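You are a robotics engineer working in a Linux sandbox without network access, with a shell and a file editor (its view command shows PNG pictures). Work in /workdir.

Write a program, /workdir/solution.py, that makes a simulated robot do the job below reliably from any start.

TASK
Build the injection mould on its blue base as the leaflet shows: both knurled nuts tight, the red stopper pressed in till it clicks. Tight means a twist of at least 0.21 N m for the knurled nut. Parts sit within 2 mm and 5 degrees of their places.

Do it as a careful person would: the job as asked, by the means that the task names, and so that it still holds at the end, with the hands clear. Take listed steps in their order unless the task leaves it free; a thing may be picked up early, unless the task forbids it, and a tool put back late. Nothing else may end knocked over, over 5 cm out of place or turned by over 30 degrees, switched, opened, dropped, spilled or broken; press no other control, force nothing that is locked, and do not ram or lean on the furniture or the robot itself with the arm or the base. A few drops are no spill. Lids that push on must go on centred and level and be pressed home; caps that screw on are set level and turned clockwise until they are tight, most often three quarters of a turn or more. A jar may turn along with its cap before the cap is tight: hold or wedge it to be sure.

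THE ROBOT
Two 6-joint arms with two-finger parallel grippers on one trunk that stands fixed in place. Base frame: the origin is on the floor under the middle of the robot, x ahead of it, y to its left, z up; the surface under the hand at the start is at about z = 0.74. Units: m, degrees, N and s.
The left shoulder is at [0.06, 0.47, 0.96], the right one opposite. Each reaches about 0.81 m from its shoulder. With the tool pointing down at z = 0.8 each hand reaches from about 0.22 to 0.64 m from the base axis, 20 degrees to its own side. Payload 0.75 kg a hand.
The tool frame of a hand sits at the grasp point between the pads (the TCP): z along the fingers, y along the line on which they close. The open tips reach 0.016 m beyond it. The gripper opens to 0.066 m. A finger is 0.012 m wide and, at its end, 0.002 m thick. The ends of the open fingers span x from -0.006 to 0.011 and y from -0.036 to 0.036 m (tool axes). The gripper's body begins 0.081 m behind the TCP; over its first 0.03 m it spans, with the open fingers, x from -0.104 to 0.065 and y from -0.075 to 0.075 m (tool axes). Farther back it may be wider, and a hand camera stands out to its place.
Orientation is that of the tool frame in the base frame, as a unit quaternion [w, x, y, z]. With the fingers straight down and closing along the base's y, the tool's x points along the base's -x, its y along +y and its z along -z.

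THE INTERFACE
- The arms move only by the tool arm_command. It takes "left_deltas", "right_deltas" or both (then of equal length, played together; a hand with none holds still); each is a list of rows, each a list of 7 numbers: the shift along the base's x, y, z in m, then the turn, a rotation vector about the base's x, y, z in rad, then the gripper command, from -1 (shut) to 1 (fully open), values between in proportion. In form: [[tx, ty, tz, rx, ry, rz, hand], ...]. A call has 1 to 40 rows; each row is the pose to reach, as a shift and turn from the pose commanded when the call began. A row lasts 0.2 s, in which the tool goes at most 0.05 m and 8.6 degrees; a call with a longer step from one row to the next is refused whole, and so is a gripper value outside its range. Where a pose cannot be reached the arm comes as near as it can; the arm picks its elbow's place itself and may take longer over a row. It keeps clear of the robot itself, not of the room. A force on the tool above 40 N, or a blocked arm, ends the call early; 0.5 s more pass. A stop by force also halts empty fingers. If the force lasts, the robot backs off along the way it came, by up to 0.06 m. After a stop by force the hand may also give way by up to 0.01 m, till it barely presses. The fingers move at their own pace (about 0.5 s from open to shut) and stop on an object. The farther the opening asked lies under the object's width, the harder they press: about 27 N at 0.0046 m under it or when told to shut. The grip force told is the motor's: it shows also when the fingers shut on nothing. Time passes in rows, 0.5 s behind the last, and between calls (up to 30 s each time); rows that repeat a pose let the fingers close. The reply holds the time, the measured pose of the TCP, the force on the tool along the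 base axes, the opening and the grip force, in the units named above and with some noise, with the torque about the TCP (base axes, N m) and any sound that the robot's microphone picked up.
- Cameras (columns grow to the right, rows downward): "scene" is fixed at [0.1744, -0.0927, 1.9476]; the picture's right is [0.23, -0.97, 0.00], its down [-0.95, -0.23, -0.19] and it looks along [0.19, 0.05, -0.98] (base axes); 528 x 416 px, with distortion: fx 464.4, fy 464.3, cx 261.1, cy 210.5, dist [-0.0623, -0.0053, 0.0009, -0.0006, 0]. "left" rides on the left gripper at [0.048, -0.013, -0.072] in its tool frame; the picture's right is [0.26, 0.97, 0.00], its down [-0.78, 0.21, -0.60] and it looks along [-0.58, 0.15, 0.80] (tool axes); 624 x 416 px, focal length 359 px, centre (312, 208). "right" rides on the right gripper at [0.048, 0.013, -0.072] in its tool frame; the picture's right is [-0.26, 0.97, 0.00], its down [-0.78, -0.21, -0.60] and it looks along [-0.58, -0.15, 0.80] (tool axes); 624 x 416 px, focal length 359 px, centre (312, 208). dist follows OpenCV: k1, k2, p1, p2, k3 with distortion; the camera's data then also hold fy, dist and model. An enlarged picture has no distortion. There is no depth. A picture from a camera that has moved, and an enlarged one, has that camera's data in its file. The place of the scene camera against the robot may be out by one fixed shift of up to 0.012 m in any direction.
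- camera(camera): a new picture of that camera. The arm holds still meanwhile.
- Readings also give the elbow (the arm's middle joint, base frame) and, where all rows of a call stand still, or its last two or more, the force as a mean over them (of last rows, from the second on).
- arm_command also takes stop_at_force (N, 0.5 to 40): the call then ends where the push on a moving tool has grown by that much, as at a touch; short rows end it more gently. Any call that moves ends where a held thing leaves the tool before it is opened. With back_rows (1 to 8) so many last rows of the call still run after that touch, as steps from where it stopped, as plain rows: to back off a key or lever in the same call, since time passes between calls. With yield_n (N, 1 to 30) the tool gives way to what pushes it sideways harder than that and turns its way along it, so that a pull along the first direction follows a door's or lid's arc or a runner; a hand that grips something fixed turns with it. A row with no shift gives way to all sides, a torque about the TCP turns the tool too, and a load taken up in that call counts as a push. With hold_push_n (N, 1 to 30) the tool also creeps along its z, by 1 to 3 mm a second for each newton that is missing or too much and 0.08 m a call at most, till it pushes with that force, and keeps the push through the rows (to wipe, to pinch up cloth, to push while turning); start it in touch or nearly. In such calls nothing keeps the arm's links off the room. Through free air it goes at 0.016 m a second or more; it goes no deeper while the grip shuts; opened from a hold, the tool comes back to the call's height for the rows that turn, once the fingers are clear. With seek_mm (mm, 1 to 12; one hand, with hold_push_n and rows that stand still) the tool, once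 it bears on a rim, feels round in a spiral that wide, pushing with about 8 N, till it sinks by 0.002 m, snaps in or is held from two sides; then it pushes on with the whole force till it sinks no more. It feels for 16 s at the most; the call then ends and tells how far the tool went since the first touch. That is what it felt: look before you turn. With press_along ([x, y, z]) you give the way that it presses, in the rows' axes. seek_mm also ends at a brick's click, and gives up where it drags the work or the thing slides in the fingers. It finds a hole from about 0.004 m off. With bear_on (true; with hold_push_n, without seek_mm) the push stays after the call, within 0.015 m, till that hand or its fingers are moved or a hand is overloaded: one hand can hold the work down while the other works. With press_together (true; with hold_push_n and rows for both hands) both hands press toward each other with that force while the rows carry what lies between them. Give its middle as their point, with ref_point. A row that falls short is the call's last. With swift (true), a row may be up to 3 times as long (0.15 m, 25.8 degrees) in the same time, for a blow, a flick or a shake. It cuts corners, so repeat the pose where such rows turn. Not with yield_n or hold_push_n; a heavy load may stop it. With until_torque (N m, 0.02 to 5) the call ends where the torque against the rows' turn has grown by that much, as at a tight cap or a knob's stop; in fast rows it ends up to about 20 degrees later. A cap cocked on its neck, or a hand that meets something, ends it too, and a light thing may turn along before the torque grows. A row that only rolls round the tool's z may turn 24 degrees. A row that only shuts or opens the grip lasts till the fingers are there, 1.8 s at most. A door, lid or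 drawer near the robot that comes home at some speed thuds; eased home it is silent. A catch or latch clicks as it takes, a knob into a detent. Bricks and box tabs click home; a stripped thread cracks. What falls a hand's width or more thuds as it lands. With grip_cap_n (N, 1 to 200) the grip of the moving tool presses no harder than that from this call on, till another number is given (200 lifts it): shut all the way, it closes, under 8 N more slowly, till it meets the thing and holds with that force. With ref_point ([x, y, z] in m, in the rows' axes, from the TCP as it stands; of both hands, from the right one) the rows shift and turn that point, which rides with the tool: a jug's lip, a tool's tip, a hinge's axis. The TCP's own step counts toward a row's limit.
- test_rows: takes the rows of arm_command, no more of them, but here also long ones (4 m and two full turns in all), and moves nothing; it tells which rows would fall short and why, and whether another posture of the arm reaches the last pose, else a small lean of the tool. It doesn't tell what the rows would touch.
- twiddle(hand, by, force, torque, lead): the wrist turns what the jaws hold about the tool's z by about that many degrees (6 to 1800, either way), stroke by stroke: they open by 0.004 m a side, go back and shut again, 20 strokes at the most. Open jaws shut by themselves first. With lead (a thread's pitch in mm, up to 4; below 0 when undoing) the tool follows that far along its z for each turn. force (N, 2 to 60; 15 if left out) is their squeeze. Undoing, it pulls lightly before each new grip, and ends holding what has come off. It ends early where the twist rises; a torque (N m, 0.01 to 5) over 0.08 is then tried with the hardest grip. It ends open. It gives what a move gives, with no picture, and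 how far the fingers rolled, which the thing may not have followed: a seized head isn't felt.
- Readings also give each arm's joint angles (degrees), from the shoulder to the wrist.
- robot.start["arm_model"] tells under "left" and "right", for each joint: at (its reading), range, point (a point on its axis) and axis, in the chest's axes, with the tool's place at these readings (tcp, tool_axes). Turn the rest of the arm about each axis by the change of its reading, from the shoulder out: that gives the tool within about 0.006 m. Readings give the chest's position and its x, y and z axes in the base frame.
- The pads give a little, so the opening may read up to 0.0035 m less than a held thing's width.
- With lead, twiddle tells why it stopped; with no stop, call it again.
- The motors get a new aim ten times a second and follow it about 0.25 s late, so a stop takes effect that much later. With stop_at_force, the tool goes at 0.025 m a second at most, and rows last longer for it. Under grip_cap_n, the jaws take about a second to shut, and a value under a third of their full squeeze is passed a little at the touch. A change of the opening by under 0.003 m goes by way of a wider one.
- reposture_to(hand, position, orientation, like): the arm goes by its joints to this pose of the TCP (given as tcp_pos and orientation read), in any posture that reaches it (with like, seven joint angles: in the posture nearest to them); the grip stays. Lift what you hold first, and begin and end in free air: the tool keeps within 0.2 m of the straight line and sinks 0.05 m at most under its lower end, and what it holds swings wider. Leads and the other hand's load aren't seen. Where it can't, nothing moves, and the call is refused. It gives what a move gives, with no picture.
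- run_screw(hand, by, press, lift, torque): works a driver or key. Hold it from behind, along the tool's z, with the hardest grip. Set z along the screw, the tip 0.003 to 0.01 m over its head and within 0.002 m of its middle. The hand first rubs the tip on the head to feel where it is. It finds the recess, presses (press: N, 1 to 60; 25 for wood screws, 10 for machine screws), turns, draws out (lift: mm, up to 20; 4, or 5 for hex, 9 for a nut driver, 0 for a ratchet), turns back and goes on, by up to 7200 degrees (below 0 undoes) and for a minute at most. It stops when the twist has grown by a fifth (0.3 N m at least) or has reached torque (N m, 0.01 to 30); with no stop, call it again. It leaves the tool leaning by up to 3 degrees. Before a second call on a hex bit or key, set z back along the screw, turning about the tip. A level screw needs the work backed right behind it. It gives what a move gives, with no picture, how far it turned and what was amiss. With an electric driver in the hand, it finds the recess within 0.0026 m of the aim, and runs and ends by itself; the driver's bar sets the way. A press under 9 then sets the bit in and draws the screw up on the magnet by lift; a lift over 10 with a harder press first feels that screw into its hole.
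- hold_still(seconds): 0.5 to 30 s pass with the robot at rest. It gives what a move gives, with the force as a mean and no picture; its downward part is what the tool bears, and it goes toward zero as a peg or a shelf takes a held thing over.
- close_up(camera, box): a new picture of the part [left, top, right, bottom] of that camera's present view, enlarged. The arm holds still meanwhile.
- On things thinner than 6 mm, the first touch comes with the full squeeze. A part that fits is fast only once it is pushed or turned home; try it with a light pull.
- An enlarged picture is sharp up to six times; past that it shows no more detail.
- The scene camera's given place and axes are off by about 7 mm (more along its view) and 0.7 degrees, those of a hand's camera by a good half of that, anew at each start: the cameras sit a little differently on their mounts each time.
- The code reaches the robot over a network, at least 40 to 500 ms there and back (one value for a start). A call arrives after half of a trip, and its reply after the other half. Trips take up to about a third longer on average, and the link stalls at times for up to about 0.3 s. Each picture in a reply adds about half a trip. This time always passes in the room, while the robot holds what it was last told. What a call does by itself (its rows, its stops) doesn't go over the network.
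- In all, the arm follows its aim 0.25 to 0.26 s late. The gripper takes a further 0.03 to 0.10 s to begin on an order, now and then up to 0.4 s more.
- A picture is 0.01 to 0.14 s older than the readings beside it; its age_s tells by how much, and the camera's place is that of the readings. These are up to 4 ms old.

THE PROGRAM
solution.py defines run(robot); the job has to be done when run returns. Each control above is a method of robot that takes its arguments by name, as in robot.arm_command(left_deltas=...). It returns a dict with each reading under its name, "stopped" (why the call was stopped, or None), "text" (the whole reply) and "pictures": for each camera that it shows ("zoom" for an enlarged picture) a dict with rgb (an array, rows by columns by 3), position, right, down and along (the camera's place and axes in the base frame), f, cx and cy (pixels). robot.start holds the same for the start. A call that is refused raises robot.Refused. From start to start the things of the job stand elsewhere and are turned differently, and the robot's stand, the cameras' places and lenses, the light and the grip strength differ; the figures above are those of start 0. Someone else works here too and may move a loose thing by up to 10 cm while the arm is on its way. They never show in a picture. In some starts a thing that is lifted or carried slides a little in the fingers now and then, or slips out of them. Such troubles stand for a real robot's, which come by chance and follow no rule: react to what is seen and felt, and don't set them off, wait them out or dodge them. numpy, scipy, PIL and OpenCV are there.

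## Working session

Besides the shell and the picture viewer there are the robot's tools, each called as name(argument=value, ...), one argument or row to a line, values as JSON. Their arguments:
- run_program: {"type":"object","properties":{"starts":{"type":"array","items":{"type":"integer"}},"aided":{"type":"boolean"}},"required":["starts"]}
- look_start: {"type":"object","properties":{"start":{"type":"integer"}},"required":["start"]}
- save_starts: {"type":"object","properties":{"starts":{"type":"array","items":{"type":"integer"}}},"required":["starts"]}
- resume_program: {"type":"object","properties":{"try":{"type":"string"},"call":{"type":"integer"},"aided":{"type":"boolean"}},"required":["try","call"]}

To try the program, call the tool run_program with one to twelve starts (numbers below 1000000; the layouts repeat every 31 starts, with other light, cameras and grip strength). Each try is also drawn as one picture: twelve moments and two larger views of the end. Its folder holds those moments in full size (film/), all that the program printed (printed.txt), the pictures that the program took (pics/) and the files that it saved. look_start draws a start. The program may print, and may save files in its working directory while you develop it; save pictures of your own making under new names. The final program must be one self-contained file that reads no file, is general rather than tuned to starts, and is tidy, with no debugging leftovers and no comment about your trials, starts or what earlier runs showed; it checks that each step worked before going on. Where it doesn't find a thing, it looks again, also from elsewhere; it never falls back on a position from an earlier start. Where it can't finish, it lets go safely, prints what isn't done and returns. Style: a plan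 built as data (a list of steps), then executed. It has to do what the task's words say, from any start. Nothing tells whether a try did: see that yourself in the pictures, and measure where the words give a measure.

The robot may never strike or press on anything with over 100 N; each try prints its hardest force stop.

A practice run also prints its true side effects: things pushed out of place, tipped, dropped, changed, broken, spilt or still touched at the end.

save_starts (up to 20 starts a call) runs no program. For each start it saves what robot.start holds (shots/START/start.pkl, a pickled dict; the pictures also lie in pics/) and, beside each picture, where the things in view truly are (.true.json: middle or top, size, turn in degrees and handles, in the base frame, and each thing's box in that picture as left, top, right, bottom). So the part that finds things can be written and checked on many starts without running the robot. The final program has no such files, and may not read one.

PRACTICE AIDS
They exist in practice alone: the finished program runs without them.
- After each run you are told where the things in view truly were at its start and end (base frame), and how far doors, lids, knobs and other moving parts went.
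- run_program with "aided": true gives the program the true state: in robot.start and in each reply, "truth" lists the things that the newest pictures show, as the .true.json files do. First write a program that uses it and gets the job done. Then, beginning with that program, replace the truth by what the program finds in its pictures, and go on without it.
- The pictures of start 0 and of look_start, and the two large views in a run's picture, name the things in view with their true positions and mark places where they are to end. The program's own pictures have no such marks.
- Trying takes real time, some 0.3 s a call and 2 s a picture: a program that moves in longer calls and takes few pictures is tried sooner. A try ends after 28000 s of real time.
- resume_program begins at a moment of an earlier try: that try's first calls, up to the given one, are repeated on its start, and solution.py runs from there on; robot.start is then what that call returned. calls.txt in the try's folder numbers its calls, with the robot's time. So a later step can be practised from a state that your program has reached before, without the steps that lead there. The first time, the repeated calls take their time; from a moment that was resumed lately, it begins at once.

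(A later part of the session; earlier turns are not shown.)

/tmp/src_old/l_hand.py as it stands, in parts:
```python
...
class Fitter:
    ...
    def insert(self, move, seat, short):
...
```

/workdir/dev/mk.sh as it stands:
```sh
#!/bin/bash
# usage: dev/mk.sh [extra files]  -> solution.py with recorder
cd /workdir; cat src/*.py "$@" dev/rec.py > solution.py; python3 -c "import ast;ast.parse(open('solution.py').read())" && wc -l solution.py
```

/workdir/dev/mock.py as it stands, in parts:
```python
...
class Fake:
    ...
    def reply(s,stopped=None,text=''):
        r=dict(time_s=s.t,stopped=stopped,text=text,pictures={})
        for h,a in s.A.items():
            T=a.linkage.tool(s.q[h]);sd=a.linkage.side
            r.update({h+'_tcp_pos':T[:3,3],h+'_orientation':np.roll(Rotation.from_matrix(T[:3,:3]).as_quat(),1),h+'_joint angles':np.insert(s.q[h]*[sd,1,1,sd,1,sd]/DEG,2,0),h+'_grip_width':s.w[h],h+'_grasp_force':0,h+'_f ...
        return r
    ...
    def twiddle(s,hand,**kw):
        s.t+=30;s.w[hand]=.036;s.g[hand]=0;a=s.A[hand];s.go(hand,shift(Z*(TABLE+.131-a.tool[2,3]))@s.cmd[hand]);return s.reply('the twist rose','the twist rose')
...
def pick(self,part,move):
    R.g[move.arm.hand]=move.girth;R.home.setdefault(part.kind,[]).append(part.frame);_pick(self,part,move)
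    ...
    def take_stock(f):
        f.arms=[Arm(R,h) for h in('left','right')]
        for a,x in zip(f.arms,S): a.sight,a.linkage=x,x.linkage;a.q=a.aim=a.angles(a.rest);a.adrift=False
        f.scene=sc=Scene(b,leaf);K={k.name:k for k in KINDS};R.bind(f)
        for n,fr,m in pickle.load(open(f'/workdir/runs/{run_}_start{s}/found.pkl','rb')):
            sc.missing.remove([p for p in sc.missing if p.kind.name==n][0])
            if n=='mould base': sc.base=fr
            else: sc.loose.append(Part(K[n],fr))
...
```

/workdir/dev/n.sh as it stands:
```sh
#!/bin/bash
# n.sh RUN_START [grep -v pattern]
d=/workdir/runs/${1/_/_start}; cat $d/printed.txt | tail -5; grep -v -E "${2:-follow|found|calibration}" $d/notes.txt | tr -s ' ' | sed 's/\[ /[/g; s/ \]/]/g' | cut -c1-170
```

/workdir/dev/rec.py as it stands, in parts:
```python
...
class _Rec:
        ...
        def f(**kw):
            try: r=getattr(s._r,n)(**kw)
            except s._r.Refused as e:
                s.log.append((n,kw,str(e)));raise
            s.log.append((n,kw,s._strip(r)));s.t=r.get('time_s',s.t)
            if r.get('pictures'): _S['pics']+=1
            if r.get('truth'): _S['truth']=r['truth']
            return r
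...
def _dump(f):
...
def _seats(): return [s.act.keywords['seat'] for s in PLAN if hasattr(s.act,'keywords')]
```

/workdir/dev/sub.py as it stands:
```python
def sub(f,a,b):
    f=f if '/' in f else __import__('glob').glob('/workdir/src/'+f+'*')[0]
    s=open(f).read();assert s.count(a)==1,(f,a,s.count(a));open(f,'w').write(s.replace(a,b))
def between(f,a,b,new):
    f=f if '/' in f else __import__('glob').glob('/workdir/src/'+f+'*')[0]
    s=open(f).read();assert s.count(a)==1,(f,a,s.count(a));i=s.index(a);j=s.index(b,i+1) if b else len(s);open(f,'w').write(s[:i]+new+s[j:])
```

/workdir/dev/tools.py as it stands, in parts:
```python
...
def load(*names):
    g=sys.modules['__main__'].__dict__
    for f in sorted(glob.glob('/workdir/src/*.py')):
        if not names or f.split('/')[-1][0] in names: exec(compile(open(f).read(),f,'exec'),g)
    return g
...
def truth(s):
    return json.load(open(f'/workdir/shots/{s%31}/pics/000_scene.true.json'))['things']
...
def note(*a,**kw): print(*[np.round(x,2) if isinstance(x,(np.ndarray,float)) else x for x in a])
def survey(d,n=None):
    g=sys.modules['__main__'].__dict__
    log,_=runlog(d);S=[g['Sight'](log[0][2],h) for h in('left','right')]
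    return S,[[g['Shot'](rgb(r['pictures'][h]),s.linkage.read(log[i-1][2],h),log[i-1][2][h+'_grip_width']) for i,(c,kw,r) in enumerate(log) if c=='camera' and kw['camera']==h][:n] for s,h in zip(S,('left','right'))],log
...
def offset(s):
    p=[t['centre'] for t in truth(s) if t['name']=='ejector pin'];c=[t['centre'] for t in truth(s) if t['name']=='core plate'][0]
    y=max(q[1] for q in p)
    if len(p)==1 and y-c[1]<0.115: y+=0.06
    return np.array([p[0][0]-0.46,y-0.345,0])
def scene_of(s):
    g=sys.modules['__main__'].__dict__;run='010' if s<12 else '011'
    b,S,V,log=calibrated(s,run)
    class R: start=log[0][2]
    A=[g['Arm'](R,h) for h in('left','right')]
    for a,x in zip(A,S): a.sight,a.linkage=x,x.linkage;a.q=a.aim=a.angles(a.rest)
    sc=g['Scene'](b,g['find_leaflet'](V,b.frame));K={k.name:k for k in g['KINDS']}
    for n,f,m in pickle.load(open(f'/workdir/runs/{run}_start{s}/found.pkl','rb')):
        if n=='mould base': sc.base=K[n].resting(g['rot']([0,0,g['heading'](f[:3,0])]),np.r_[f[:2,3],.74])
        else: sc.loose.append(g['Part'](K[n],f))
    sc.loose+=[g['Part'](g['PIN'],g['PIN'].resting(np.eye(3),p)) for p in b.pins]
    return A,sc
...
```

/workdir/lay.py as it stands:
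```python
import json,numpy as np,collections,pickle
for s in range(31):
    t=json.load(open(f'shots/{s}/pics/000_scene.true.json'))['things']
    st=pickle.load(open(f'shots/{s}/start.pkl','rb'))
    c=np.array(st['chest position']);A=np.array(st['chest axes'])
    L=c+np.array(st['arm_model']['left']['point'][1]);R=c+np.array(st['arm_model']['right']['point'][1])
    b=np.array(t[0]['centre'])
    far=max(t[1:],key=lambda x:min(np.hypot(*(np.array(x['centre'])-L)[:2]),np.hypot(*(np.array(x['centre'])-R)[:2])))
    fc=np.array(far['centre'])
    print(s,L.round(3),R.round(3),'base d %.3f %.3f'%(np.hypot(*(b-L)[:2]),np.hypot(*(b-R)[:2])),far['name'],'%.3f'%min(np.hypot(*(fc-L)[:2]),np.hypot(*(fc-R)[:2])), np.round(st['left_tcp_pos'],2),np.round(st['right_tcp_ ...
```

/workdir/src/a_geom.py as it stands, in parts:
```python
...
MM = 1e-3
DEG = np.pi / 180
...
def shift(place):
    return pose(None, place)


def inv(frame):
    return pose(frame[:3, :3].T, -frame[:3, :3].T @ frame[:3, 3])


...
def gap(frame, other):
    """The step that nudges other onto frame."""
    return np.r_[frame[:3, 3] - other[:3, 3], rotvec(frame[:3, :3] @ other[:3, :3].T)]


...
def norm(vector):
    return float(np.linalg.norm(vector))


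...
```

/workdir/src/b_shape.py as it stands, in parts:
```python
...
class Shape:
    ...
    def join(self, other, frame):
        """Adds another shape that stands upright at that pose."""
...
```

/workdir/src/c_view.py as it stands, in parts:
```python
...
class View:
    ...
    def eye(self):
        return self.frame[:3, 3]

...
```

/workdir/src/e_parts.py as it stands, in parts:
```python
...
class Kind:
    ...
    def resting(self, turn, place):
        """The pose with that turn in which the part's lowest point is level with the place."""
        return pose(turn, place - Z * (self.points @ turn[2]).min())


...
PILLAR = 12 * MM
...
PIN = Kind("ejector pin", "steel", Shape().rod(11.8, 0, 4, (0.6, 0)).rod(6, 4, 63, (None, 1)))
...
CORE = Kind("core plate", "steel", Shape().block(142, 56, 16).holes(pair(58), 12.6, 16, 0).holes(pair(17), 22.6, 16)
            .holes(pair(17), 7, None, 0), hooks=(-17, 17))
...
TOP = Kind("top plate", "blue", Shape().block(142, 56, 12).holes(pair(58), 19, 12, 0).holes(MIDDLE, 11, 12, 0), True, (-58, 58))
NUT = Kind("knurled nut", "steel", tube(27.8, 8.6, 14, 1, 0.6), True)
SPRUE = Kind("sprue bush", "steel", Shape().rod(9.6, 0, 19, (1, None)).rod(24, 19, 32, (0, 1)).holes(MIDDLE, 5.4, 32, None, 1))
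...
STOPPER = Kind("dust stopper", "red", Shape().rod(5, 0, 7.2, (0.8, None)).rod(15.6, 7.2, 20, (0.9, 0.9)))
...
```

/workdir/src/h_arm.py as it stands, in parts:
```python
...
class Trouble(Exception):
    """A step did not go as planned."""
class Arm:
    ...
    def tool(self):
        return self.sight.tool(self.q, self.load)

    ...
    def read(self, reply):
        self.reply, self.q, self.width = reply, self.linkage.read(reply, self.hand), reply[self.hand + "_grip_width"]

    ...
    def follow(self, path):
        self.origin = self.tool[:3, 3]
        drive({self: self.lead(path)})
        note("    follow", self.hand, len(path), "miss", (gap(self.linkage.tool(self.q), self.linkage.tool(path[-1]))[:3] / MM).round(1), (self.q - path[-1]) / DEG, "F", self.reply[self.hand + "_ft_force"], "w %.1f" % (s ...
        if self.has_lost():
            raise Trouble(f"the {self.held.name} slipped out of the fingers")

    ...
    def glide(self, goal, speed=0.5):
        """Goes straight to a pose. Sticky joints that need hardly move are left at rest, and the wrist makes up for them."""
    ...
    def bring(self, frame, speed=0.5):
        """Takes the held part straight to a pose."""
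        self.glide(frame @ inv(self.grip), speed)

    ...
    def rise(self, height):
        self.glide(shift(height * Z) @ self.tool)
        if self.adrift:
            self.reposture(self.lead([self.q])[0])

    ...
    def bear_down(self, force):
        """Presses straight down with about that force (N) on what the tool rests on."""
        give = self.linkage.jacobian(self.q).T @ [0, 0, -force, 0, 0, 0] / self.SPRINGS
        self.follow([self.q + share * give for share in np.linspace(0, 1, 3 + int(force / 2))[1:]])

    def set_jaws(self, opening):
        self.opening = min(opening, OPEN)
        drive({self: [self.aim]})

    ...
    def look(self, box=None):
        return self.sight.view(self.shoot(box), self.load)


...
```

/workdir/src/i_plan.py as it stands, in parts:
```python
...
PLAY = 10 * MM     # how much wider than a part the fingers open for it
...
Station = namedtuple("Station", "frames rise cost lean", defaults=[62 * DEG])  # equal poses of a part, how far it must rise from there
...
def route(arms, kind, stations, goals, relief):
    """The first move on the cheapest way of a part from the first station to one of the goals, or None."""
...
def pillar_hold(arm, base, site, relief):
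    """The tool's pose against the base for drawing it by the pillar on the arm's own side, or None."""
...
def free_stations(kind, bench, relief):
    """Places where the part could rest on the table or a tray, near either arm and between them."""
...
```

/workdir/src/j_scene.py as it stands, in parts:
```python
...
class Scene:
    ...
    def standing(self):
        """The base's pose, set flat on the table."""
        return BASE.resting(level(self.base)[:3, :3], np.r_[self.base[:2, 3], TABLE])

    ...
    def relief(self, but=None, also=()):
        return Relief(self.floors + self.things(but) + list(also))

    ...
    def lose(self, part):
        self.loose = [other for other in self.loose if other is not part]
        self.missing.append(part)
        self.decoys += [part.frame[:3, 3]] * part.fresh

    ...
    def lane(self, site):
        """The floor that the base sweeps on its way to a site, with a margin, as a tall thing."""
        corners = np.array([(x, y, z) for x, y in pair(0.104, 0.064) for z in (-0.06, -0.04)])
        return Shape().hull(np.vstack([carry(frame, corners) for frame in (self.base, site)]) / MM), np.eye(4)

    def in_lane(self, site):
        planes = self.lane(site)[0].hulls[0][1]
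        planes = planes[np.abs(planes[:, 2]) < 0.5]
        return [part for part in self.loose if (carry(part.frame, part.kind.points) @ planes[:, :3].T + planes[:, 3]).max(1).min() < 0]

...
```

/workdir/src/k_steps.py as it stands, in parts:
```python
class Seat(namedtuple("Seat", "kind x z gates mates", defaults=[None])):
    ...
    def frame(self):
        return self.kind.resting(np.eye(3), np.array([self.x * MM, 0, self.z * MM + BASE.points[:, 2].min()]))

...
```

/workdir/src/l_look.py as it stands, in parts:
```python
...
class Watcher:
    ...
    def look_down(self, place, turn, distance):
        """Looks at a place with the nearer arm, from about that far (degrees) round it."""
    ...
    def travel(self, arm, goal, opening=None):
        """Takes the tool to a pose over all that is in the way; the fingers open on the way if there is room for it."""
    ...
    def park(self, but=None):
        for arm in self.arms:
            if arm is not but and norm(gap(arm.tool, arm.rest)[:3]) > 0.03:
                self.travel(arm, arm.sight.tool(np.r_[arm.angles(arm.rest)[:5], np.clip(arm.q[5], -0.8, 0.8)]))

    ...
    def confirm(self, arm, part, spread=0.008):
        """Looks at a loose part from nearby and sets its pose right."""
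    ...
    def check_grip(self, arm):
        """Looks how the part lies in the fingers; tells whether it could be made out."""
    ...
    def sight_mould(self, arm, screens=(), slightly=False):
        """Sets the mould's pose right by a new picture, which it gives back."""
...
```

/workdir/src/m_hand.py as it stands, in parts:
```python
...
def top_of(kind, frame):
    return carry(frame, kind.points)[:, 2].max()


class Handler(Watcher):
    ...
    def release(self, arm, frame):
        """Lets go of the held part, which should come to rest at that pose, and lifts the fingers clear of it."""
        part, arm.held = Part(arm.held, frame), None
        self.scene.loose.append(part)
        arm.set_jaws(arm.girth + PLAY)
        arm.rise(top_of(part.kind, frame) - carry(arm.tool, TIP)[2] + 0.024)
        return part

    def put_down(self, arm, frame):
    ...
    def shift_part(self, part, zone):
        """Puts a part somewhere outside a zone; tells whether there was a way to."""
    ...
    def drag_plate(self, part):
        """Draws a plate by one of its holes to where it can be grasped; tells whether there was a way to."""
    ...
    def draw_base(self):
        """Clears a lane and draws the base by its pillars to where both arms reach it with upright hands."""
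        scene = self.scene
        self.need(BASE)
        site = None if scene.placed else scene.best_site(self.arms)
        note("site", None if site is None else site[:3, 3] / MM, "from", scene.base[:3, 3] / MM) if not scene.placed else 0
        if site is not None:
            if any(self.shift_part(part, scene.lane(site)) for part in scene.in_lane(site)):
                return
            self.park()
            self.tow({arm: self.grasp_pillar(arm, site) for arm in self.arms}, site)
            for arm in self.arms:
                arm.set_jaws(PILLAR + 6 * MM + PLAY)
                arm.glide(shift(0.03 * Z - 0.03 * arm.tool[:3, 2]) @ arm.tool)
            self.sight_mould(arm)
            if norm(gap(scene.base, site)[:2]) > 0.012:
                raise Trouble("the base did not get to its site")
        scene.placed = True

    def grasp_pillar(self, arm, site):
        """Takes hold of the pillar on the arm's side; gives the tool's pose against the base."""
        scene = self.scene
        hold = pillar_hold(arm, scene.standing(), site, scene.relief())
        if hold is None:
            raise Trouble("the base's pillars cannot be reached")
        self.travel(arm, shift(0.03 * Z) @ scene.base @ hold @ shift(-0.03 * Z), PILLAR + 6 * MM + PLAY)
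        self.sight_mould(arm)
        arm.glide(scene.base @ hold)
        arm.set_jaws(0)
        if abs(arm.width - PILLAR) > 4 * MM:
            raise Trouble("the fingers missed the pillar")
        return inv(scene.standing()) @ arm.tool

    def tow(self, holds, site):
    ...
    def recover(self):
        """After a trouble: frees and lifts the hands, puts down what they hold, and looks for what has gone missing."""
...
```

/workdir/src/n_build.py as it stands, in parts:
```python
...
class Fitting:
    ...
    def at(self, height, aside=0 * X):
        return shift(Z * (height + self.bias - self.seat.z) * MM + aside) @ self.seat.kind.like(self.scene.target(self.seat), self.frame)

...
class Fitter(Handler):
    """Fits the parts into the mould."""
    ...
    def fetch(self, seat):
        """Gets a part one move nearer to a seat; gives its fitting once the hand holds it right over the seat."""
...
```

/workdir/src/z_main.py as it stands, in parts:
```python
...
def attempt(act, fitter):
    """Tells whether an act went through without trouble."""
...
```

```bash
cd /workdir && export OMP_NUM_THREADS=1 && python3 - <<'E'
import sys;sys.path.insert(0,'dev')
from sub import *
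from tools import truth
between('m_','''        if site is not None:
            if any(self.shift_part''','''        self.travel(arm, shift(0.03 * Z) @ scene.base @ hold''','''        if site is not None and any(self.shift_part(part, scene.lane(site)) for part in scene.in_lane(site)):
            return
        if site is not None and all(pillar_hold(arm, scene.standing(), site, scene.relief()) is not None for arm in self.arms):
            holds = {arm: pillar_hold(arm, scene.standing(), site, scene.relief()) for arm in self.arms}
            self.park()
            self.tow({arm: self.grasp_pillar(arm, hold) for arm, hold in holds.items()}, site)
            for arm in self.arms:
                arm.set_jaws(PILLAR + 6 * MM + PLAY)
                arm.glide(shift(0.03 * Z - 0.03 * arm.tool[:3, 2]) @ arm.tool)
            self.sight_mould(arm)
            if norm(gap(scene.base, site)[:2]) > 0.012:
                raise Trouble("the base did not get to its site")
        scene.placed = True

    def grasp_pillar(self, arm, hold):
        """Takes hold of a pillar at about that pose against the base; gives the pose that came of it."""
        scene = self.scene
''')
L={s:[[t['centre'][:2] for t in truth(s) if t['name']==n][:1] for n in ('mould base','core plate')] for s in range(31)}
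open('dev/lay.py','w').write('''

_L=%r
def _layout(robot):
    T=robot.start['truth']
    return min(_L,key=lambda s:sum(norm(np.subtract(t['centre'][:2],c[0])) for n,c in zip(('mould base','core plate'),_L[s]) for t in T if t['name']==n and c)+.01*(not all(_L[s])))
def _try(f,act,n=5):
    for _ in range(n):
        try:
            r=act()
            if r: return r
        except Trouble as t:
            note('TROUBLE',str(t));attempt(Fitter.recover,f)
    raise Trouble('gave up')
'''%L)
E
cat > dev/x6.py <<'E'


def _txt(arm): return ' | '.join(l for l in arm.reply['text'].split('\n') if not l.startswith(('left_','right_','chest','time_s')))[:500]
def _nut(f,x,mode):
    seat=[s for s in _seats() if s.kind is NUT and s.x==x][0]
    job=_try(f,lambda:f.fetch(seat));arm=job.arm
    def say(w): note(w,job.off,'F',arm.reply[arm.hand+'_ft_force'],arm.reply[arm.hand+'_moment'],'w %.1f'%(arm.width/MM),'q5 %d'%(arm.q[5]/DEG),arm.reply['stopped'],_txt(arm))
    for k in range(2):
        arm.bring(job.at(131),.3);arm.bring(job.at(119),.08);say('NUTDOWN')
        if job.height<122: arm.bring(job.at(113),.08);say('NUTDOWN2');break
    arm.look()
    arm.follow([arm.q]);say('RELAX')
    for by in (360,1080,1800,1800,1800):
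        arm.read(f.robot.twiddle(hand=arm.hand,by=by,lead=1.25 if mode else 2.5,torque=0.35));say('TWIDDLE %d'%by)
        arm.look()
        if arm.reply['stopped']: break
    arm.opening=.038;arm.held=None;arm.aim,arm.adrift=arm.q,True
    arm.rise(.035);arm.look()
    f.scene.fitted[seat]=seat.frame
def _lying(f):
    for k in range(2):
        part=[p for p in f.scene.loose if p.kind is PIN and p.frame[2,2]>.9][0];sc=f.scene
        st=[Station(part.frame[None],.03,0)]+[s for s in free_stations(PIN,sc.bench.frame,sc.relief(part)) if abs(s.frames[0][2,2])<.5 and (s.frames[0][2,3]>.75)==k]
        m=route(f.arms,PIN,st,range(1,len(st)),sc.relief(part));f.pick(part,m)
        if attempt(lambda f:f.put_down(m.arm,m.frame),f): sc.lose(sc.loose[-1])
        f.recover()
    note('STEP',state=_dump(f));f.park();f.survey()
def _stopper(f):
    sc=f.scene;part=[p for p in sc.loose if p.kind is SPRUE][0]
    arm=f.look_down(part.frame[:3,3],0,.17);f.confirm(arm,part);note('SPRUE',part.frame[:3,2],part.frame[:3,3])
    st=[p for p in sc.loose if p.kind is STOPPER][0];top=top_of(SPRUE,part.frame)
    goal=STOPPER.resting(np.eye(3),np.r_[part.frame[:2,3],top])
    m=route([arm],STOPPER,[Station(st.frame[None],.03,0),Station((shift(-.007*Z)@goal)[None],.03,0)],[1],sc.relief(st));f.pick(st,m)
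    f.travel(arm,shift(.02*Z)@m.frame@inv(arm.grip));f.check_grip(arm)
    def say(w): note(w,gap(arm.carried,m.frame)[:3]/MM,'F',arm.reply[arm.hand+'_ft_force'],arm.reply['stopped'],_txt(arm))
    for k in range(4):
        arm.bring(shift(.005*Z)@m.frame,.3);arm.bring(shift(-.007*Z)@m.frame,.08);say('STOPDOWN')
        if gap(arm.carried,m.frame)[2]<-.0025: break
    arm.look()
    for force in (6,10,14,18,24):
        arm.bear_down(force);say('PRESS %d'%force);arm.look()
        if 'click' in arm.reply['text']: break
    arm.follow([arm.q]*2);f.release(arm,m.frame);arm.look()
def run(robot):
    s=_layout(robot);f=Fitter(robot);f.take_stock();note('STEP',s,state=_dump(f))
    if s in (22,14):
        _try(f,lambda:f.draw_base() or f.scene.placed,8)
        _nut(f,-58 if s==22 else 58,s==22)
    elif s==9:
        for kind in (CORE,TOP):
            _try(f,lambda:f.drag_plate([p for p in f.scene.loose if p.kind is kind][0]))
        _try(f,lambda:f.draw_base() or f.scene.placed,8)
    else:
        attempt(_stopper,f);f.recover();_lying(f)
E
python3 - <<'E'
import pickle,numpy as np
for s in range(24):
    F=pickle.load(open(f"/workdir/runs/{'010' if s<12 else '011'}_start{s}/found.pkl",'rb'))
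    print(s,[(n[:3],f[:2,3].round(2).tolist(),round(float(f[2,2]),2)) for n,f,m in F if n in('sprue bush','dust stopper')])
E
dev/mk.sh dev/lay.py dev/x6.py
```

```text
0 [('dus', [0.71, -0.36], 1.0), ('spr', [0.65, -0.3], 0.72)]
1 [('dus', [0.36, -0.43], 1.0), ('spr', [0.31, -0.26], 1.0)]
2 [('dus', [0.69, -0.44], 1.0), ('spr', [0.5, -0.42], 1.0)]
3 [('dus', [0.51, -0.39], 1.0), ('spr', [0.39, -0.39], 1.0)]
4 [('dus', [0.74, -0.44], 1.0), ('spr', [0.46, -0.43], 1.0)]
5 [('dus', [0.34, -0.53], 1.0), ('spr', [0.31, -0.26], 1.0)]
6 [('dus', [0.59, -0.54], 1.0), ('spr', [0.6, -0.41], 1.0)]
7 [('dus', [0.38, -0.5], 1.0), ('spr', [0.33, -0.3], 1.0)]
8 [('dus', [0.31, -0.4], 1.0), ('spr', [0.39, -0.36], 1.0)]
9 [('dus', [0.61, -0.26], 1.0), ('spr', [0.68, -0.17], 1.0)]
10 [('dus', [0.53, -0.44], -0.0), ('spr', [0.62, -0.29], 1.0)]
11 [('dus', [0.44, -0.37], 1.0), ('spr', [0.64, -0.17], 1.0)]
12 [('dus', [0.31, -0.42], 1.0), ('spr', [0.71, -0.32], 1.0)]
13 [('dus', [0.32, -0.32], 1.0), ('spr', [0.52, -0.36], 1.0)]
14 [('dus', [0.3, -0.22], 1.0), ('spr', [0.69, -0.38], 1.0)]
15 [('dus', [0.57, -0.09], 1.0), ('spr', [0.28, -0.12], 1.0)]
16 [('dus', [0.66, -0.44], 1.0), ('spr', [0.5, -0.43], 1.0)]
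17 [('dus', [0.43, -0.52], 1.0), ('spr', [0.29, -0.16], 1.0)]
18 [('dus', [0.57, -0.35], 1.0), ('spr', [0.52, -0.38], 1.0)]
19 [('dus', [0.5, -0.4], 1.0), ('spr', [0.72, -0.27], 1.0)]
20 [('dus', [0.49, -0.53], -1.0), ('spr', [0.41, -0.13], 1.0)]
21 [('dus', [0.31, -0.3], 1.0), ('spr', [0.57, -0.05], -1.0)]
22 [('dus', [0.42, -0.48], 1.0), ('spr', [0.66, -0.25], 1.0)]
23 [('dus', [0.58, -0.41], 1.0), ('spr', [0.44, -0.43], 1.0)]
2184 solution.py
```

run_program(
  starts=[22,14,9,3],
  aided=true,
)

```text
start 22: the program ran to its end; ended at 488 s after 96 calls; force stops 0; side effects: none; picture: runs/016_start22/film.png
truly, at the start (base frame, m): mould base middle [0.487, -0.028, 0.803], turned -94.0 degrees; ejector plate middle [0.385, 0.185, 0.753], turned -90.0 degrees; retainer plate middle [0.385, 0.32, 0.752], turned -90.0 degrees; core plate middle [0.595, 0.2, 0.756], turned -90.0 degrees; cavity plate middle [0.368, -0.311, 0.758], turned 154.0 degrees; top plate middle [0.595, -0.25, 0.754], turned -90.0 degrees; spacer block middle [0.536, 0.158, 0.769], turned -5.0 degrees; ejector pin middle [0.46, 0.345, 0.779], turned -90.0 degrees; return spring middle [0.688, 0.371, 0.751], turned 109.0 degrees; core insert middle [0.397, 0.421, 0.749], turned 6.0 degrees; guide bush middle [0.363, -0.483, 0.755], turned 76.0 degrees; spacer block middle [0.459, 0.116, 0.769], turned -53.0 degrees; ejector pin middle [0.46, 0.285, 0.779], turned -90.0 degrees; return spring middle [0.496, 0.426, 0.751], turned -84.0 degrees; core insert middle [0.598, 0.314, 0.757], turned -13.0 degrees; guide bush middle [0.321, -0.225, 0.763], turned 170.0 degrees
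truly, at the end (base frame, m): mould base middle [0.341, 0.005, 0.803], turned -88.0 degrees; core plate middle [0.595, 0.2, 0.756], turned -90.0 degrees; cavity plate middle [0.368, -0.311, 0.758], turned 154.0 degrees; top plate middle [0.595, -0.25, 0.754], turned -90.0 degrees; spacer block middle [0.536, 0.158, 0.769], turned -5.0 degrees; ejector pin middle [0.46, 0.345, 0.779], turned -90.0 degrees; return spring middle [0.688, 0.371, 0.751], turned 109.0 degrees; core insert middle [0.397, 0.421, 0.749], turned 6.0 degrees; guide bush middle [0.363, -0.483, 0.755], turned 76.0 degrees; spacer block middle [0.479, 0.203, 0.769], turned -30.0 degrees; ejector pin middle [0.46, 0.285, 0.779], turned -90.0 degrees; return spring middle [0.496, 0.426, 0.751], turned -84.0 degrees; core insert middle [0.598, 0.314, 0.757], turned -13.0 degrees; guide bush middle [0.321, -0.225, 0.763], turned 170.0 degrees; sprue bush middle [0.658, -0.25, 0.756], turned -40.0 degrees; locating ring middle [0.685, -0.328, 0.745], turned 125.0 degrees

start 14: the program ran to its end; ended at 289 s after 116 calls; force stops 0; side effects: none; picture: runs/016_start14/film.png
truly, at the start (base frame, m): mould base middle [0.507, 0.059, 0.803], turned -93.0 degrees; ejector plate middle [0.393, 0.21, 0.753], turned 160.0 degrees; retainer plate middle [0.419, 0.533, 0.749], turned 68.0 degrees; core plate middle [0.595, 0.3, 0.756], turned -90.0 degrees; cavity plate middle [0.39, -0.15, 0.758], turned -90.0 degrees; top plate middle [0.554, -0.243, 0.754], turned 93.0 degrees; spacer block middle [0.51, 0.21, 0.769], turned 27.0 degrees; ejector pin middle [0.46, 0.445, 0.779], turned -90.0 degrees; return spring middle [0.542, 0.31, 0.759], turned 34.0 degrees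; core insert middle [0.677, 0.415, 0.749], turned -38.0 degrees; guide bush middle [0.444, -0.322, 0.763], turned -41.0 degrees; spacer block middle [0.405, 0.133, 0.761], turned -70.0 degrees; ejector pin middle [0.46, 0.385, 0.779], turned -90.0 degrees; return spring middle [0.464, 0.254, 0.759], turned -154.0 degrees; core insert middle [0.674, 0.531, 0.749], turned -55.0 degrees; guide bush middle [0.666, -0.155, 0.755], turned -110.0 degrees
truly, at the end (base frame, m): mould base middle [0.34, 0.045, 0.803], turned -89.0 degrees; ejector plate middle [0.393, 0.21, 0.753], turned 160.0 degrees; retainer plate middle [0.419, 0.533, 0.749], turned 68.0 degrees; core plate middle [0.595, 0.3, 0.756], turned -90.0 degrees; cavity plate middle [0.39, -0.15, 0.758], turned -90.0 degrees; top plate middle [0.554, -0.243, 0.754], turned 93.0 degrees; spacer block middle [0.51, 0.21, 0.769], turned 27.0 degrees; ejector pin middle [0.46, 0.445, 0.779], turned -90.0 degrees; return spring middle [0.542, 0.31, 0.759], turned 34.0 degrees; core insert middle [0.677, 0.415, 0.749], turned -38.0 degrees; spacer block middle [0.401, 0.297, 0.769], turned -120.0 degrees; ejector pin middle [0.46, 0.385, 0.779], turned -90.0 degrees; return spring middle [0.464, 0.254, 0.759], turned -154.0 degrees; core insert middle [0.674, 0.531, 0.749], turned -55.0 degrees; guide bush middle [0.666, -0.155, 0.755], turned -110.0 degrees; sprue bush middle [0.687, -0.377, 0.756], turned 62.0 degrees

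start 9: the program ran to its end; ended at 281 s after 121 calls; force stops 0; side effects: none; picture: runs/016_start9/film.png
truly, at the start (base frame, m): mould base middle [0.547, -0.04, 0.803], turned -86.0 degrees; ejector plate middle [0.435, 0.185, 0.753], turned -90.0 degrees; retainer plate middle [0.435, 0.32, 0.752], turned -90.0 degrees; core plate middle [0.645, 0.2, 0.756], turned -90.0 degrees; cavity plate middle [0.44, -0.25, 0.758], turned -90.0 degrees; top plate middle [0.437, -0.478, 0.746], turned -177.0 degrees; spacer block middle [0.443, 0.048, 0.761], turned 129.0 degrees; ejector pin middle [0.51, 0.345, 0.779], turned -90.0 degrees; return spring middle [0.741, 0.371, 0.751], turned 109.0 degrees; core insert middle [0.445, 0.424, 0.749], turned -79.0 degrees; guide bush middle [0.371, -0.045, 0.755], turned -39.0 degrees; spacer block middle [0.575, 0.073, 0.762], turned -84.0 degrees; ejector pin middle [0.51, 0.285, 0.779], turned -90.0 degrees; return spring middle [0.584, 0.275, 0.759], turned 158.0 degrees; core insert middle [0.531, 0.406, 0.749], turned -163.0 degrees; guide bush middle [0.34, -0.332, 0.749], turned -88.0 degrees
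truly, at the end (base frame, m): mould base middle [0.391, 0.004, 0.803], turned -89.0 degrees; ejector plate middle [0.435, 0.185, 0.753], turned -90.0 degrees; retainer plate middle [0.435, 0.32, 0.752], turned -90.0 degrees; core plate middle [0.55, 0.183, 0.756], turned -39.0 degrees; cavity plate middle [0.44, -0.25, 0.758], turned -90.0 degrees; top plate middle [0.35, -0.487, 0.746], turned 168.0 degrees; spacer block middle [0.615, -0.194, 0.769], turned 120.0 degrees; ejector pin middle [0.51, 0.345, 0.779], turned -90.0 degrees; return spring middle [0.741, 0.371, 0.751], turned 109.0 degrees; core insert middle [0.445, 0.424, 0.749], turned -79.0 degrees; guide bush middle [0.454, -0.36, 0.763], turned -80.0 degrees; spacer block middle [0.643, 0.254, 0.761], turned 86.0 degrees; ejector pin middle [0.51, 0.285, 0.779], turned -90.0 degrees; return spring middle [0.584, 0.275, 0.759], turned 158.0 degrees; core insert middle [0.531, 0.406, 0.749], turned -163.0 degrees; sprue bush middle [0.677, -0.166, 0.764], turned 166.0 degrees

start 3: the program ran to its end; ended at 314 s after 153 calls; force stops 0; side effects: none; picture: runs/016_start3/film.png
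truly, at the start (base frame, m): mould base middle [0.514, -0.025, 0.803], turned -90.0 degrees; ejector plate middle [0.385, 0.185, 0.753], turned -90.0 degrees; retainer plate middle [0.385, 0.32, 0.752], turned -90.0 degrees; core plate middle [0.595, 0.2, 0.756], turned -90.0 degrees; cavity plate middle [0.39, -0.25, 0.758], turned -90.0 degrees; top plate middle [0.651, -0.317, 0.754], turned 24.0 degrees; spacer block middle [0.488, 0.21, 0.769], turned -90.0 degrees; ejector pin middle [0.46, 0.345, 0.779], turned -90.0 degrees; return spring middle [0.695, 0.313, 0.751], turned 119.0 degrees; core insert middle [0.446, 0.423, 0.749], turned -117.0 degrees; guide bush middle [0.392, 0.03, 0.755], turned -52.0 degrees; spacer block middle [0.488, 0.145, 0.769], turned -90.0 degrees; ejector pin middle [0.46, 0.285, 0.779], turned -90.0 degrees; return spring middle [0.625, 0.063, 0.751], turned 129.0 degrees; core insert middle [0.585, 0.326, 0.757], turned 45.0 degrees; guide bush middle [0.347, 0.037, 0.755], turned -108.0 degrees
truly, at the end (base frame, m): mould base middle [0.514, -0.025, 0.803], turned -90.0 degrees; ejector plate middle [0.385, 0.185, 0.753], turned -90.0 degrees; core plate middle [0.595, 0.2, 0.756], turned -90.0 degrees; cavity plate middle [0.39, -0.25, 0.758], turned -90.0 degrees; top plate middle [0.651, -0.317, 0.754], turned 24.0 degrees; spacer block middle [0.488, 0.21, 0.769], turned -90.0 degrees; ejector pin middle [0.35, -0.096, 0.745], turned 55.0 degrees; return spring middle [0.695, 0.313, 0.751], turned 119.0 degrees; core insert middle [0.446, 0.423, 0.749], turned -117.0 degrees; guide bush middle [0.392, 0.03, 0.755], turned -52.0 degrees; spacer block middle [0.488, 0.145, 0.769], turned -90.0 degrees; ejector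 pin middle [0.459, 0.249, 0.753], turned 115.0 degrees; return spring middle [0.625, 0.063, 0.751], turned 129.0 degrees; core insert middle [0.585, 0.326, 0.757], turned 45.0 degrees; guide bush middle [0.347, 0.037, 0.755], turned -108.0 degrees; sprue bush middle [0.391, -0.386, 0.759], turned -57.0 degrees
Trouble: the ejector pin is not where it was
```

```bash
cd /workdir; for r in 22 14; do grep -E "NUTDOWN|RELAX|TWIDDLE|TROUBLE|real|Error" runs/016_start$r/notes.txt | tr -s ' ' | cut -c1-520; done; grep -E "STOP|PRESS|SPRUE|TROUBLE|real|Error" runs/016_start3/notes.txt | tr -s ' ' | cut -c1-250
```

```text
 191.2 c82 p27 NUTDOWN [ -0.51 -0.54 118.97] F [0.3, 0.8, 1.4] [-0.07, 0.05, -0.06] w 26.0 q5 -2 None right joints allow a turn about the tool's z of: [170.0, -170.0]
 193.4 c83 p27 NUTDOWN2 [ -0.69 -0.66 117.22] F [-4.3, -5.4, 6.4] [-0.04, -0.01, -0.04] w 26.0 q5 -1 None right joints allow a turn about the tool's z of: [170.0, -170.0]
 195.0 c85 p28 RELAX [ -0.78 -0.66 117.21] F [0.5, 1.9, -0.3] [-0.02, -0.06, -0.06] w 26.0 q5 -1 None right joints allow a turn about the tool's z of: [170.0, -170.0]
 265.2 c86 p28 TWIDDLE 360 [ -1.93 -1.9 111.71] F [0.9, 1.2, -1.0] [0.07, -0.1, 0.02] w 61.1 q5 -3 None fingers rolled: 360.0 | strokes: 9
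 328.0 c88 p29 TWIDDLE 1080 [-0.1 -1.77 86.75] F [1.7, 2.0, 0.6] [-0.01, 0.06, -0.01] w 65.8 q5 148 None fingers rolled: 476.0 | strokes: 4
 411.3 c90 p30 TWIDDLE 1800 [-0.22 1.16 72.48] F [1.9, 2.1, 1.0] [-0.06, 0.01, 0.04] w 65.5 q5 30 None fingers rolled: 423.0 | strokes: 5
 483.8 c92 p31 TWIDDLE 1800 [-2.5 -0.77 54.18] F [-1.5, -2.5, 3.2] [0.13, -0.03, -0.02] w 11.7 q5 73 the grip shut on nothing fingers rolled: 127.0 | strokes: 4 | stopped: the grip shut on nothing
 487.5 c96 p33 real 632 s cpu 22 s
 109.8 c46 p19 TROUBLE the arm was stopped: stopped in row 13 (left hand): the held thing left the tool; the commanded pose is now the measured one
 245.0 c107 p33 NUTDOWN [ 0.61 -1.63 126.31] F [-3.2, 1.8, 10.4] [0.08, 0.04, 0.02] w 25.9 q5 3 None left joints allow a turn about the tool's z of: [170.0, -180.0]
 249.6 c109 p33 NUTDOWN [ 1.17 -2.47 125.66] F [-0.2, 0.2, 12.4] [0.16, 0.08, 0.03] w 25.9 q5 3 None left joints allow a turn about the tool's z of: [170.0, -180.0]
 251.1 c111 p34 RELAX [ 1.16 -2.49 125.84] F [-0.7, 0.3, -1.0] [-0.08, 0.02, -0.03] w 25.9 q5 3 None left joints allow a turn about the tool's z of: [170.0, -180.0]
 284.7 c112 p34 TWIDDLE 360 [ 2.81 -1.19 121.53] F [0.5, -0.1, 0.7] [-0.03, -0.09, -0.03] w 7.4 q5 -26 the grip shut on nothing heard: thud | fingers rolled: 150.0 | strokes: 2 | stopped: the grip shut on nothing
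 288.2 c116 p36 real 412 s cpu 28 s
 90.8 c42 p19 SPRUE [0. 0.01 1. ] [ 0.39 -0.39 0.76]
 107.8 c51 p21 STOPDOWN [ 2.81 0.82 -0.6 ] F [-4.0, -1.4, 16.5] None right joints allow a turn about the tool's z of: [170.0, -170.0] | heard: snap
 112.1 c53 p21 STOPDOWN [ 3.85 0.4 -1.09] F [-2.9, 0.1, 14.6] None right joints allow a turn about the tool's z of: [170.0, -170.0]
 116.4 c55 p21 STOPDOWN [ 2.83 1.24 -1.47] F [-3.2, -0.5, 15.6] None right joints allow a turn about the tool's z of: [170.0, -170.0]
 120.6 c57 p21 STOPDOWN [ 1.17 -0.18 -1.69] F [-2.1, -1.0, 16.7] None right joints allow a turn about the tool's z of: [170.0, -170.0]
 122.6 c59 p22 PRESS 6 [ 1.17 -0.27 -1.7 ] F [1.6, 0.4, 11.5] None right joints allow a turn about the tool's z of: [170.0, -170.0]
 125.0 c61 p23 PRESS 10 [ 1.41 -0.47 -1.74] F [-1.0, 1.2, 16.4] None right joints allow a turn about the tool's z of: [170.0, -170.0]
 127.8 c63 p24 PRESS 14 [ 1.31 -0.61 -1.66] F [-0.8, 1.0, 16.9] None right joints allow a turn about the tool's z of: [170.0, -170.0]
 131.1 c65 p25 PRESS 18 [ 1.14 -0.67 -1.81] F [1.0, 0.2, 20.1] None right joints allow a turn about the tool's z of: [170.0, -170.0]
 134.9 c67 p26 PRESS 24 [ 1.19 -0.87 -1.78] F [0.8, 0.2, 26.1] None right joints allow a turn about the tool's z of: [170.0, -170.0]
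 170.9 c86 p31 TROUBLE Trouble('the ejector pin is not where it was')
 313.7 c153 p58 real 472 s cpu 36 s
```

```bash
cd /workdir && python3 dev/v.py 016_22 26 27 28 29 30 31 016_14 32 33 34; dev/n.sh 016_14 | tail -52 | head -46
```

```text
 74.0 c40 p18 STEP 14
 74.0 c40 p18 site [342. 44.92 803.9] from [509.61 58.27 804.24]
 74.0 c40 p18 route spacer block [0, 18] 3.23 left lean 4 4 slack 127 234 roll -70 0 tip [0. 0.35 -2.58] checked 2 145
 100.5 c42 p19 confirm spacer block 0.82 [0.37 -0.87 -0.4 -0.03 -0.72 0.06]
 102.8 c43 p19 settled 1.00 [-0.16 -0.15 -0.76 -0.15 0.04 -0.08]
 106.4 c45 p19 gripped spacer block 25.20 of 26.00 33.40
 109.8 c46 p19 TROUBLE the arm was stopped: stopped in row 13 (left hand): the held thing left the tool; the commanded pose is now the measured one
 120.1 c52 p21 site [342. 44.92 803.9] from [509.61 58.27 804.24]
 120.1 c52 p21 route spacer block [0, 18] 3.12 left lean 0 0 slack 125 215 roll -61 0 tip [0. 0. -2.6] checked 2 145
 124.0 c54 p22 confirm spacer block 0.83 [-0.24 -1.32 0.15 0. -0.39 -0.12]
 126.3 c55 p22 settled 1.00 [-0.28 0.28 0.02 -0.2 0.05 -0.05]
 129.8 c57 p22 gripped spacer block 25.20 of 26.00 33.30
 134.1 c59 p23 grip spacer block 0.75 [-0.39 -0.1 0.07 0.07 0.09 -0.19]
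 142.3 c64 p24 confirm spacer block 0.81 [-0.19 0.31 -0.46 0.14 0.18 -0.11]
 142.3 c64 p24 site [342. 44.92 803.9] from [509.61 58.27 804.24]
 142.3 c64 p24 hold 1.61 [-0.42 -0. -0.91 0.06 0. -0.]
 142.3 c64 p24 hold 1.64 [0.27 -0.32 -0.91 -0.06 0. -0.]
 142.3 c64 p24 hold 1.61 [-0.42 -0. -0.91 0.06 0. -0.]
 142.3 c64 p24 hold 1.64 [0.27 -0.32 -0.91 -0.06 0. -0.]
 152.6 c67 p25 mould 0.68 153.85 [-0.72 0.11 -0.86 -0.52 0.17 -0.01]
 163.0 c71 p26 mould 0.64 163.03 [0.6 -0.01 -0.21 0.21 -0.08 -0.15]
 171.5 c74 p26 lags [-6.4 0.7 -0.] [-7.86 -0.12 -0.] [8.8, -8.0, -5.6] [8.5, 11.4, -6.8]
 173.0 c75 p26 lags [0.35 0.7 -0.] [-1.46 -0.11 -0.] [8.8, -8.6, -6.7] [8.7, 11.0, -6.9]
 181.4 c81 p27 mould 0.64 162.82 [1.56 0.5 -0.24 0.22 -0.05 0.77]
 181.4 c81 p27 route knurled nut [0, 9, 1] 8.34 right lean 19 19 slack 280 35 roll -113 -10 tip [-0.98 0. -4.11] checked 3 58
 194.6 c85 p28 confirm knurled nut 0.60 [0.71 -0.27 0.53 0.74 -0.3 -0.04]
 197.0 c86 p28 settled 1.00 [1.25 0.42 -0.47 -0.3 -0.4 0.17]
 200.3 c88 p28 gripped knurled nut 26.90 of 27.80 33.20
 206.5 c90 p29 grip knurled nut 0.68 [0.07 0.05 0.01 0.01 0.06 -0.]
 214.7 c95 p30 confirm knurled nut 0.50 [2.46 2.18 0.71 0.29 -0.24 0.01]
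 214.7 c95 p30 route knurled nut [0, 1] 3.96 left lean 0 0 slack 25 130 roll -5 4 tip [-2.5 0. -3.5] checked 2 2
 226.3 c98 p31 confirm knurled nut 0.47 [-0.8 -0.46 -0.56 -0.08 0.09 0.02]
 228.7 c99 p31 settled 1.00 [-0.22 -0.39 -0.05 -0.08 0.06 0.05]
 232.0 c101 p31 gripped knurled nut 26.40 of 27.80 32.80
 232.0 c101 p31 vantage 0.61 0.49 [17.68 -17.68 0.]
 236.4 c103 p32 grip knurled nut 0.65 [-0.09 -0.03 -0.55 0.09 0.34 -0.]
 236.4 c104 p33 mould 0.63 95.97 [-0.32 -2.48 0.6 0.03 0.29 -0.1]
 245.0 c107 p33 NUTDOWN [0.61 -1.63 126.31] F [-3.2, 1.8, 10.4] [0.08, 0.04, 0.02] w 25.9 q5 3 None left joints allow a turn about the tool's z of: [170.0, -180.0]
 249.6 c109 p33 NUTDOWN [1.17 -2.47 125.66] F [-0.2, 0.2, 12.4] [0.16, 0.08, 0.03] w 25.9 q5 3 None left joints allow a turn about the tool's z of: [170.0, -180.0]
 251.1 c111 p34 RELAX [1.16 -2.49 125.84] F [-0.7, 0.3, -1.0] [-0.08, 0.02, -0.03] w 25.9 q5 3 None left joints allow a turn about the tool's z of: [170.0, -180.0]
 284.7 c112 p34 TWIDDLE 360 [2.81 -1.19 121.53] F [0.5, -0.1, 0.7] [-0.03, -0.09, -0.03] w 7.4 q5 -26 the grip shut on nothing heard: thud | fingers rolled: 150.0 | strok
 288.2 c116 p36 real 412 s cpu 28 s
```

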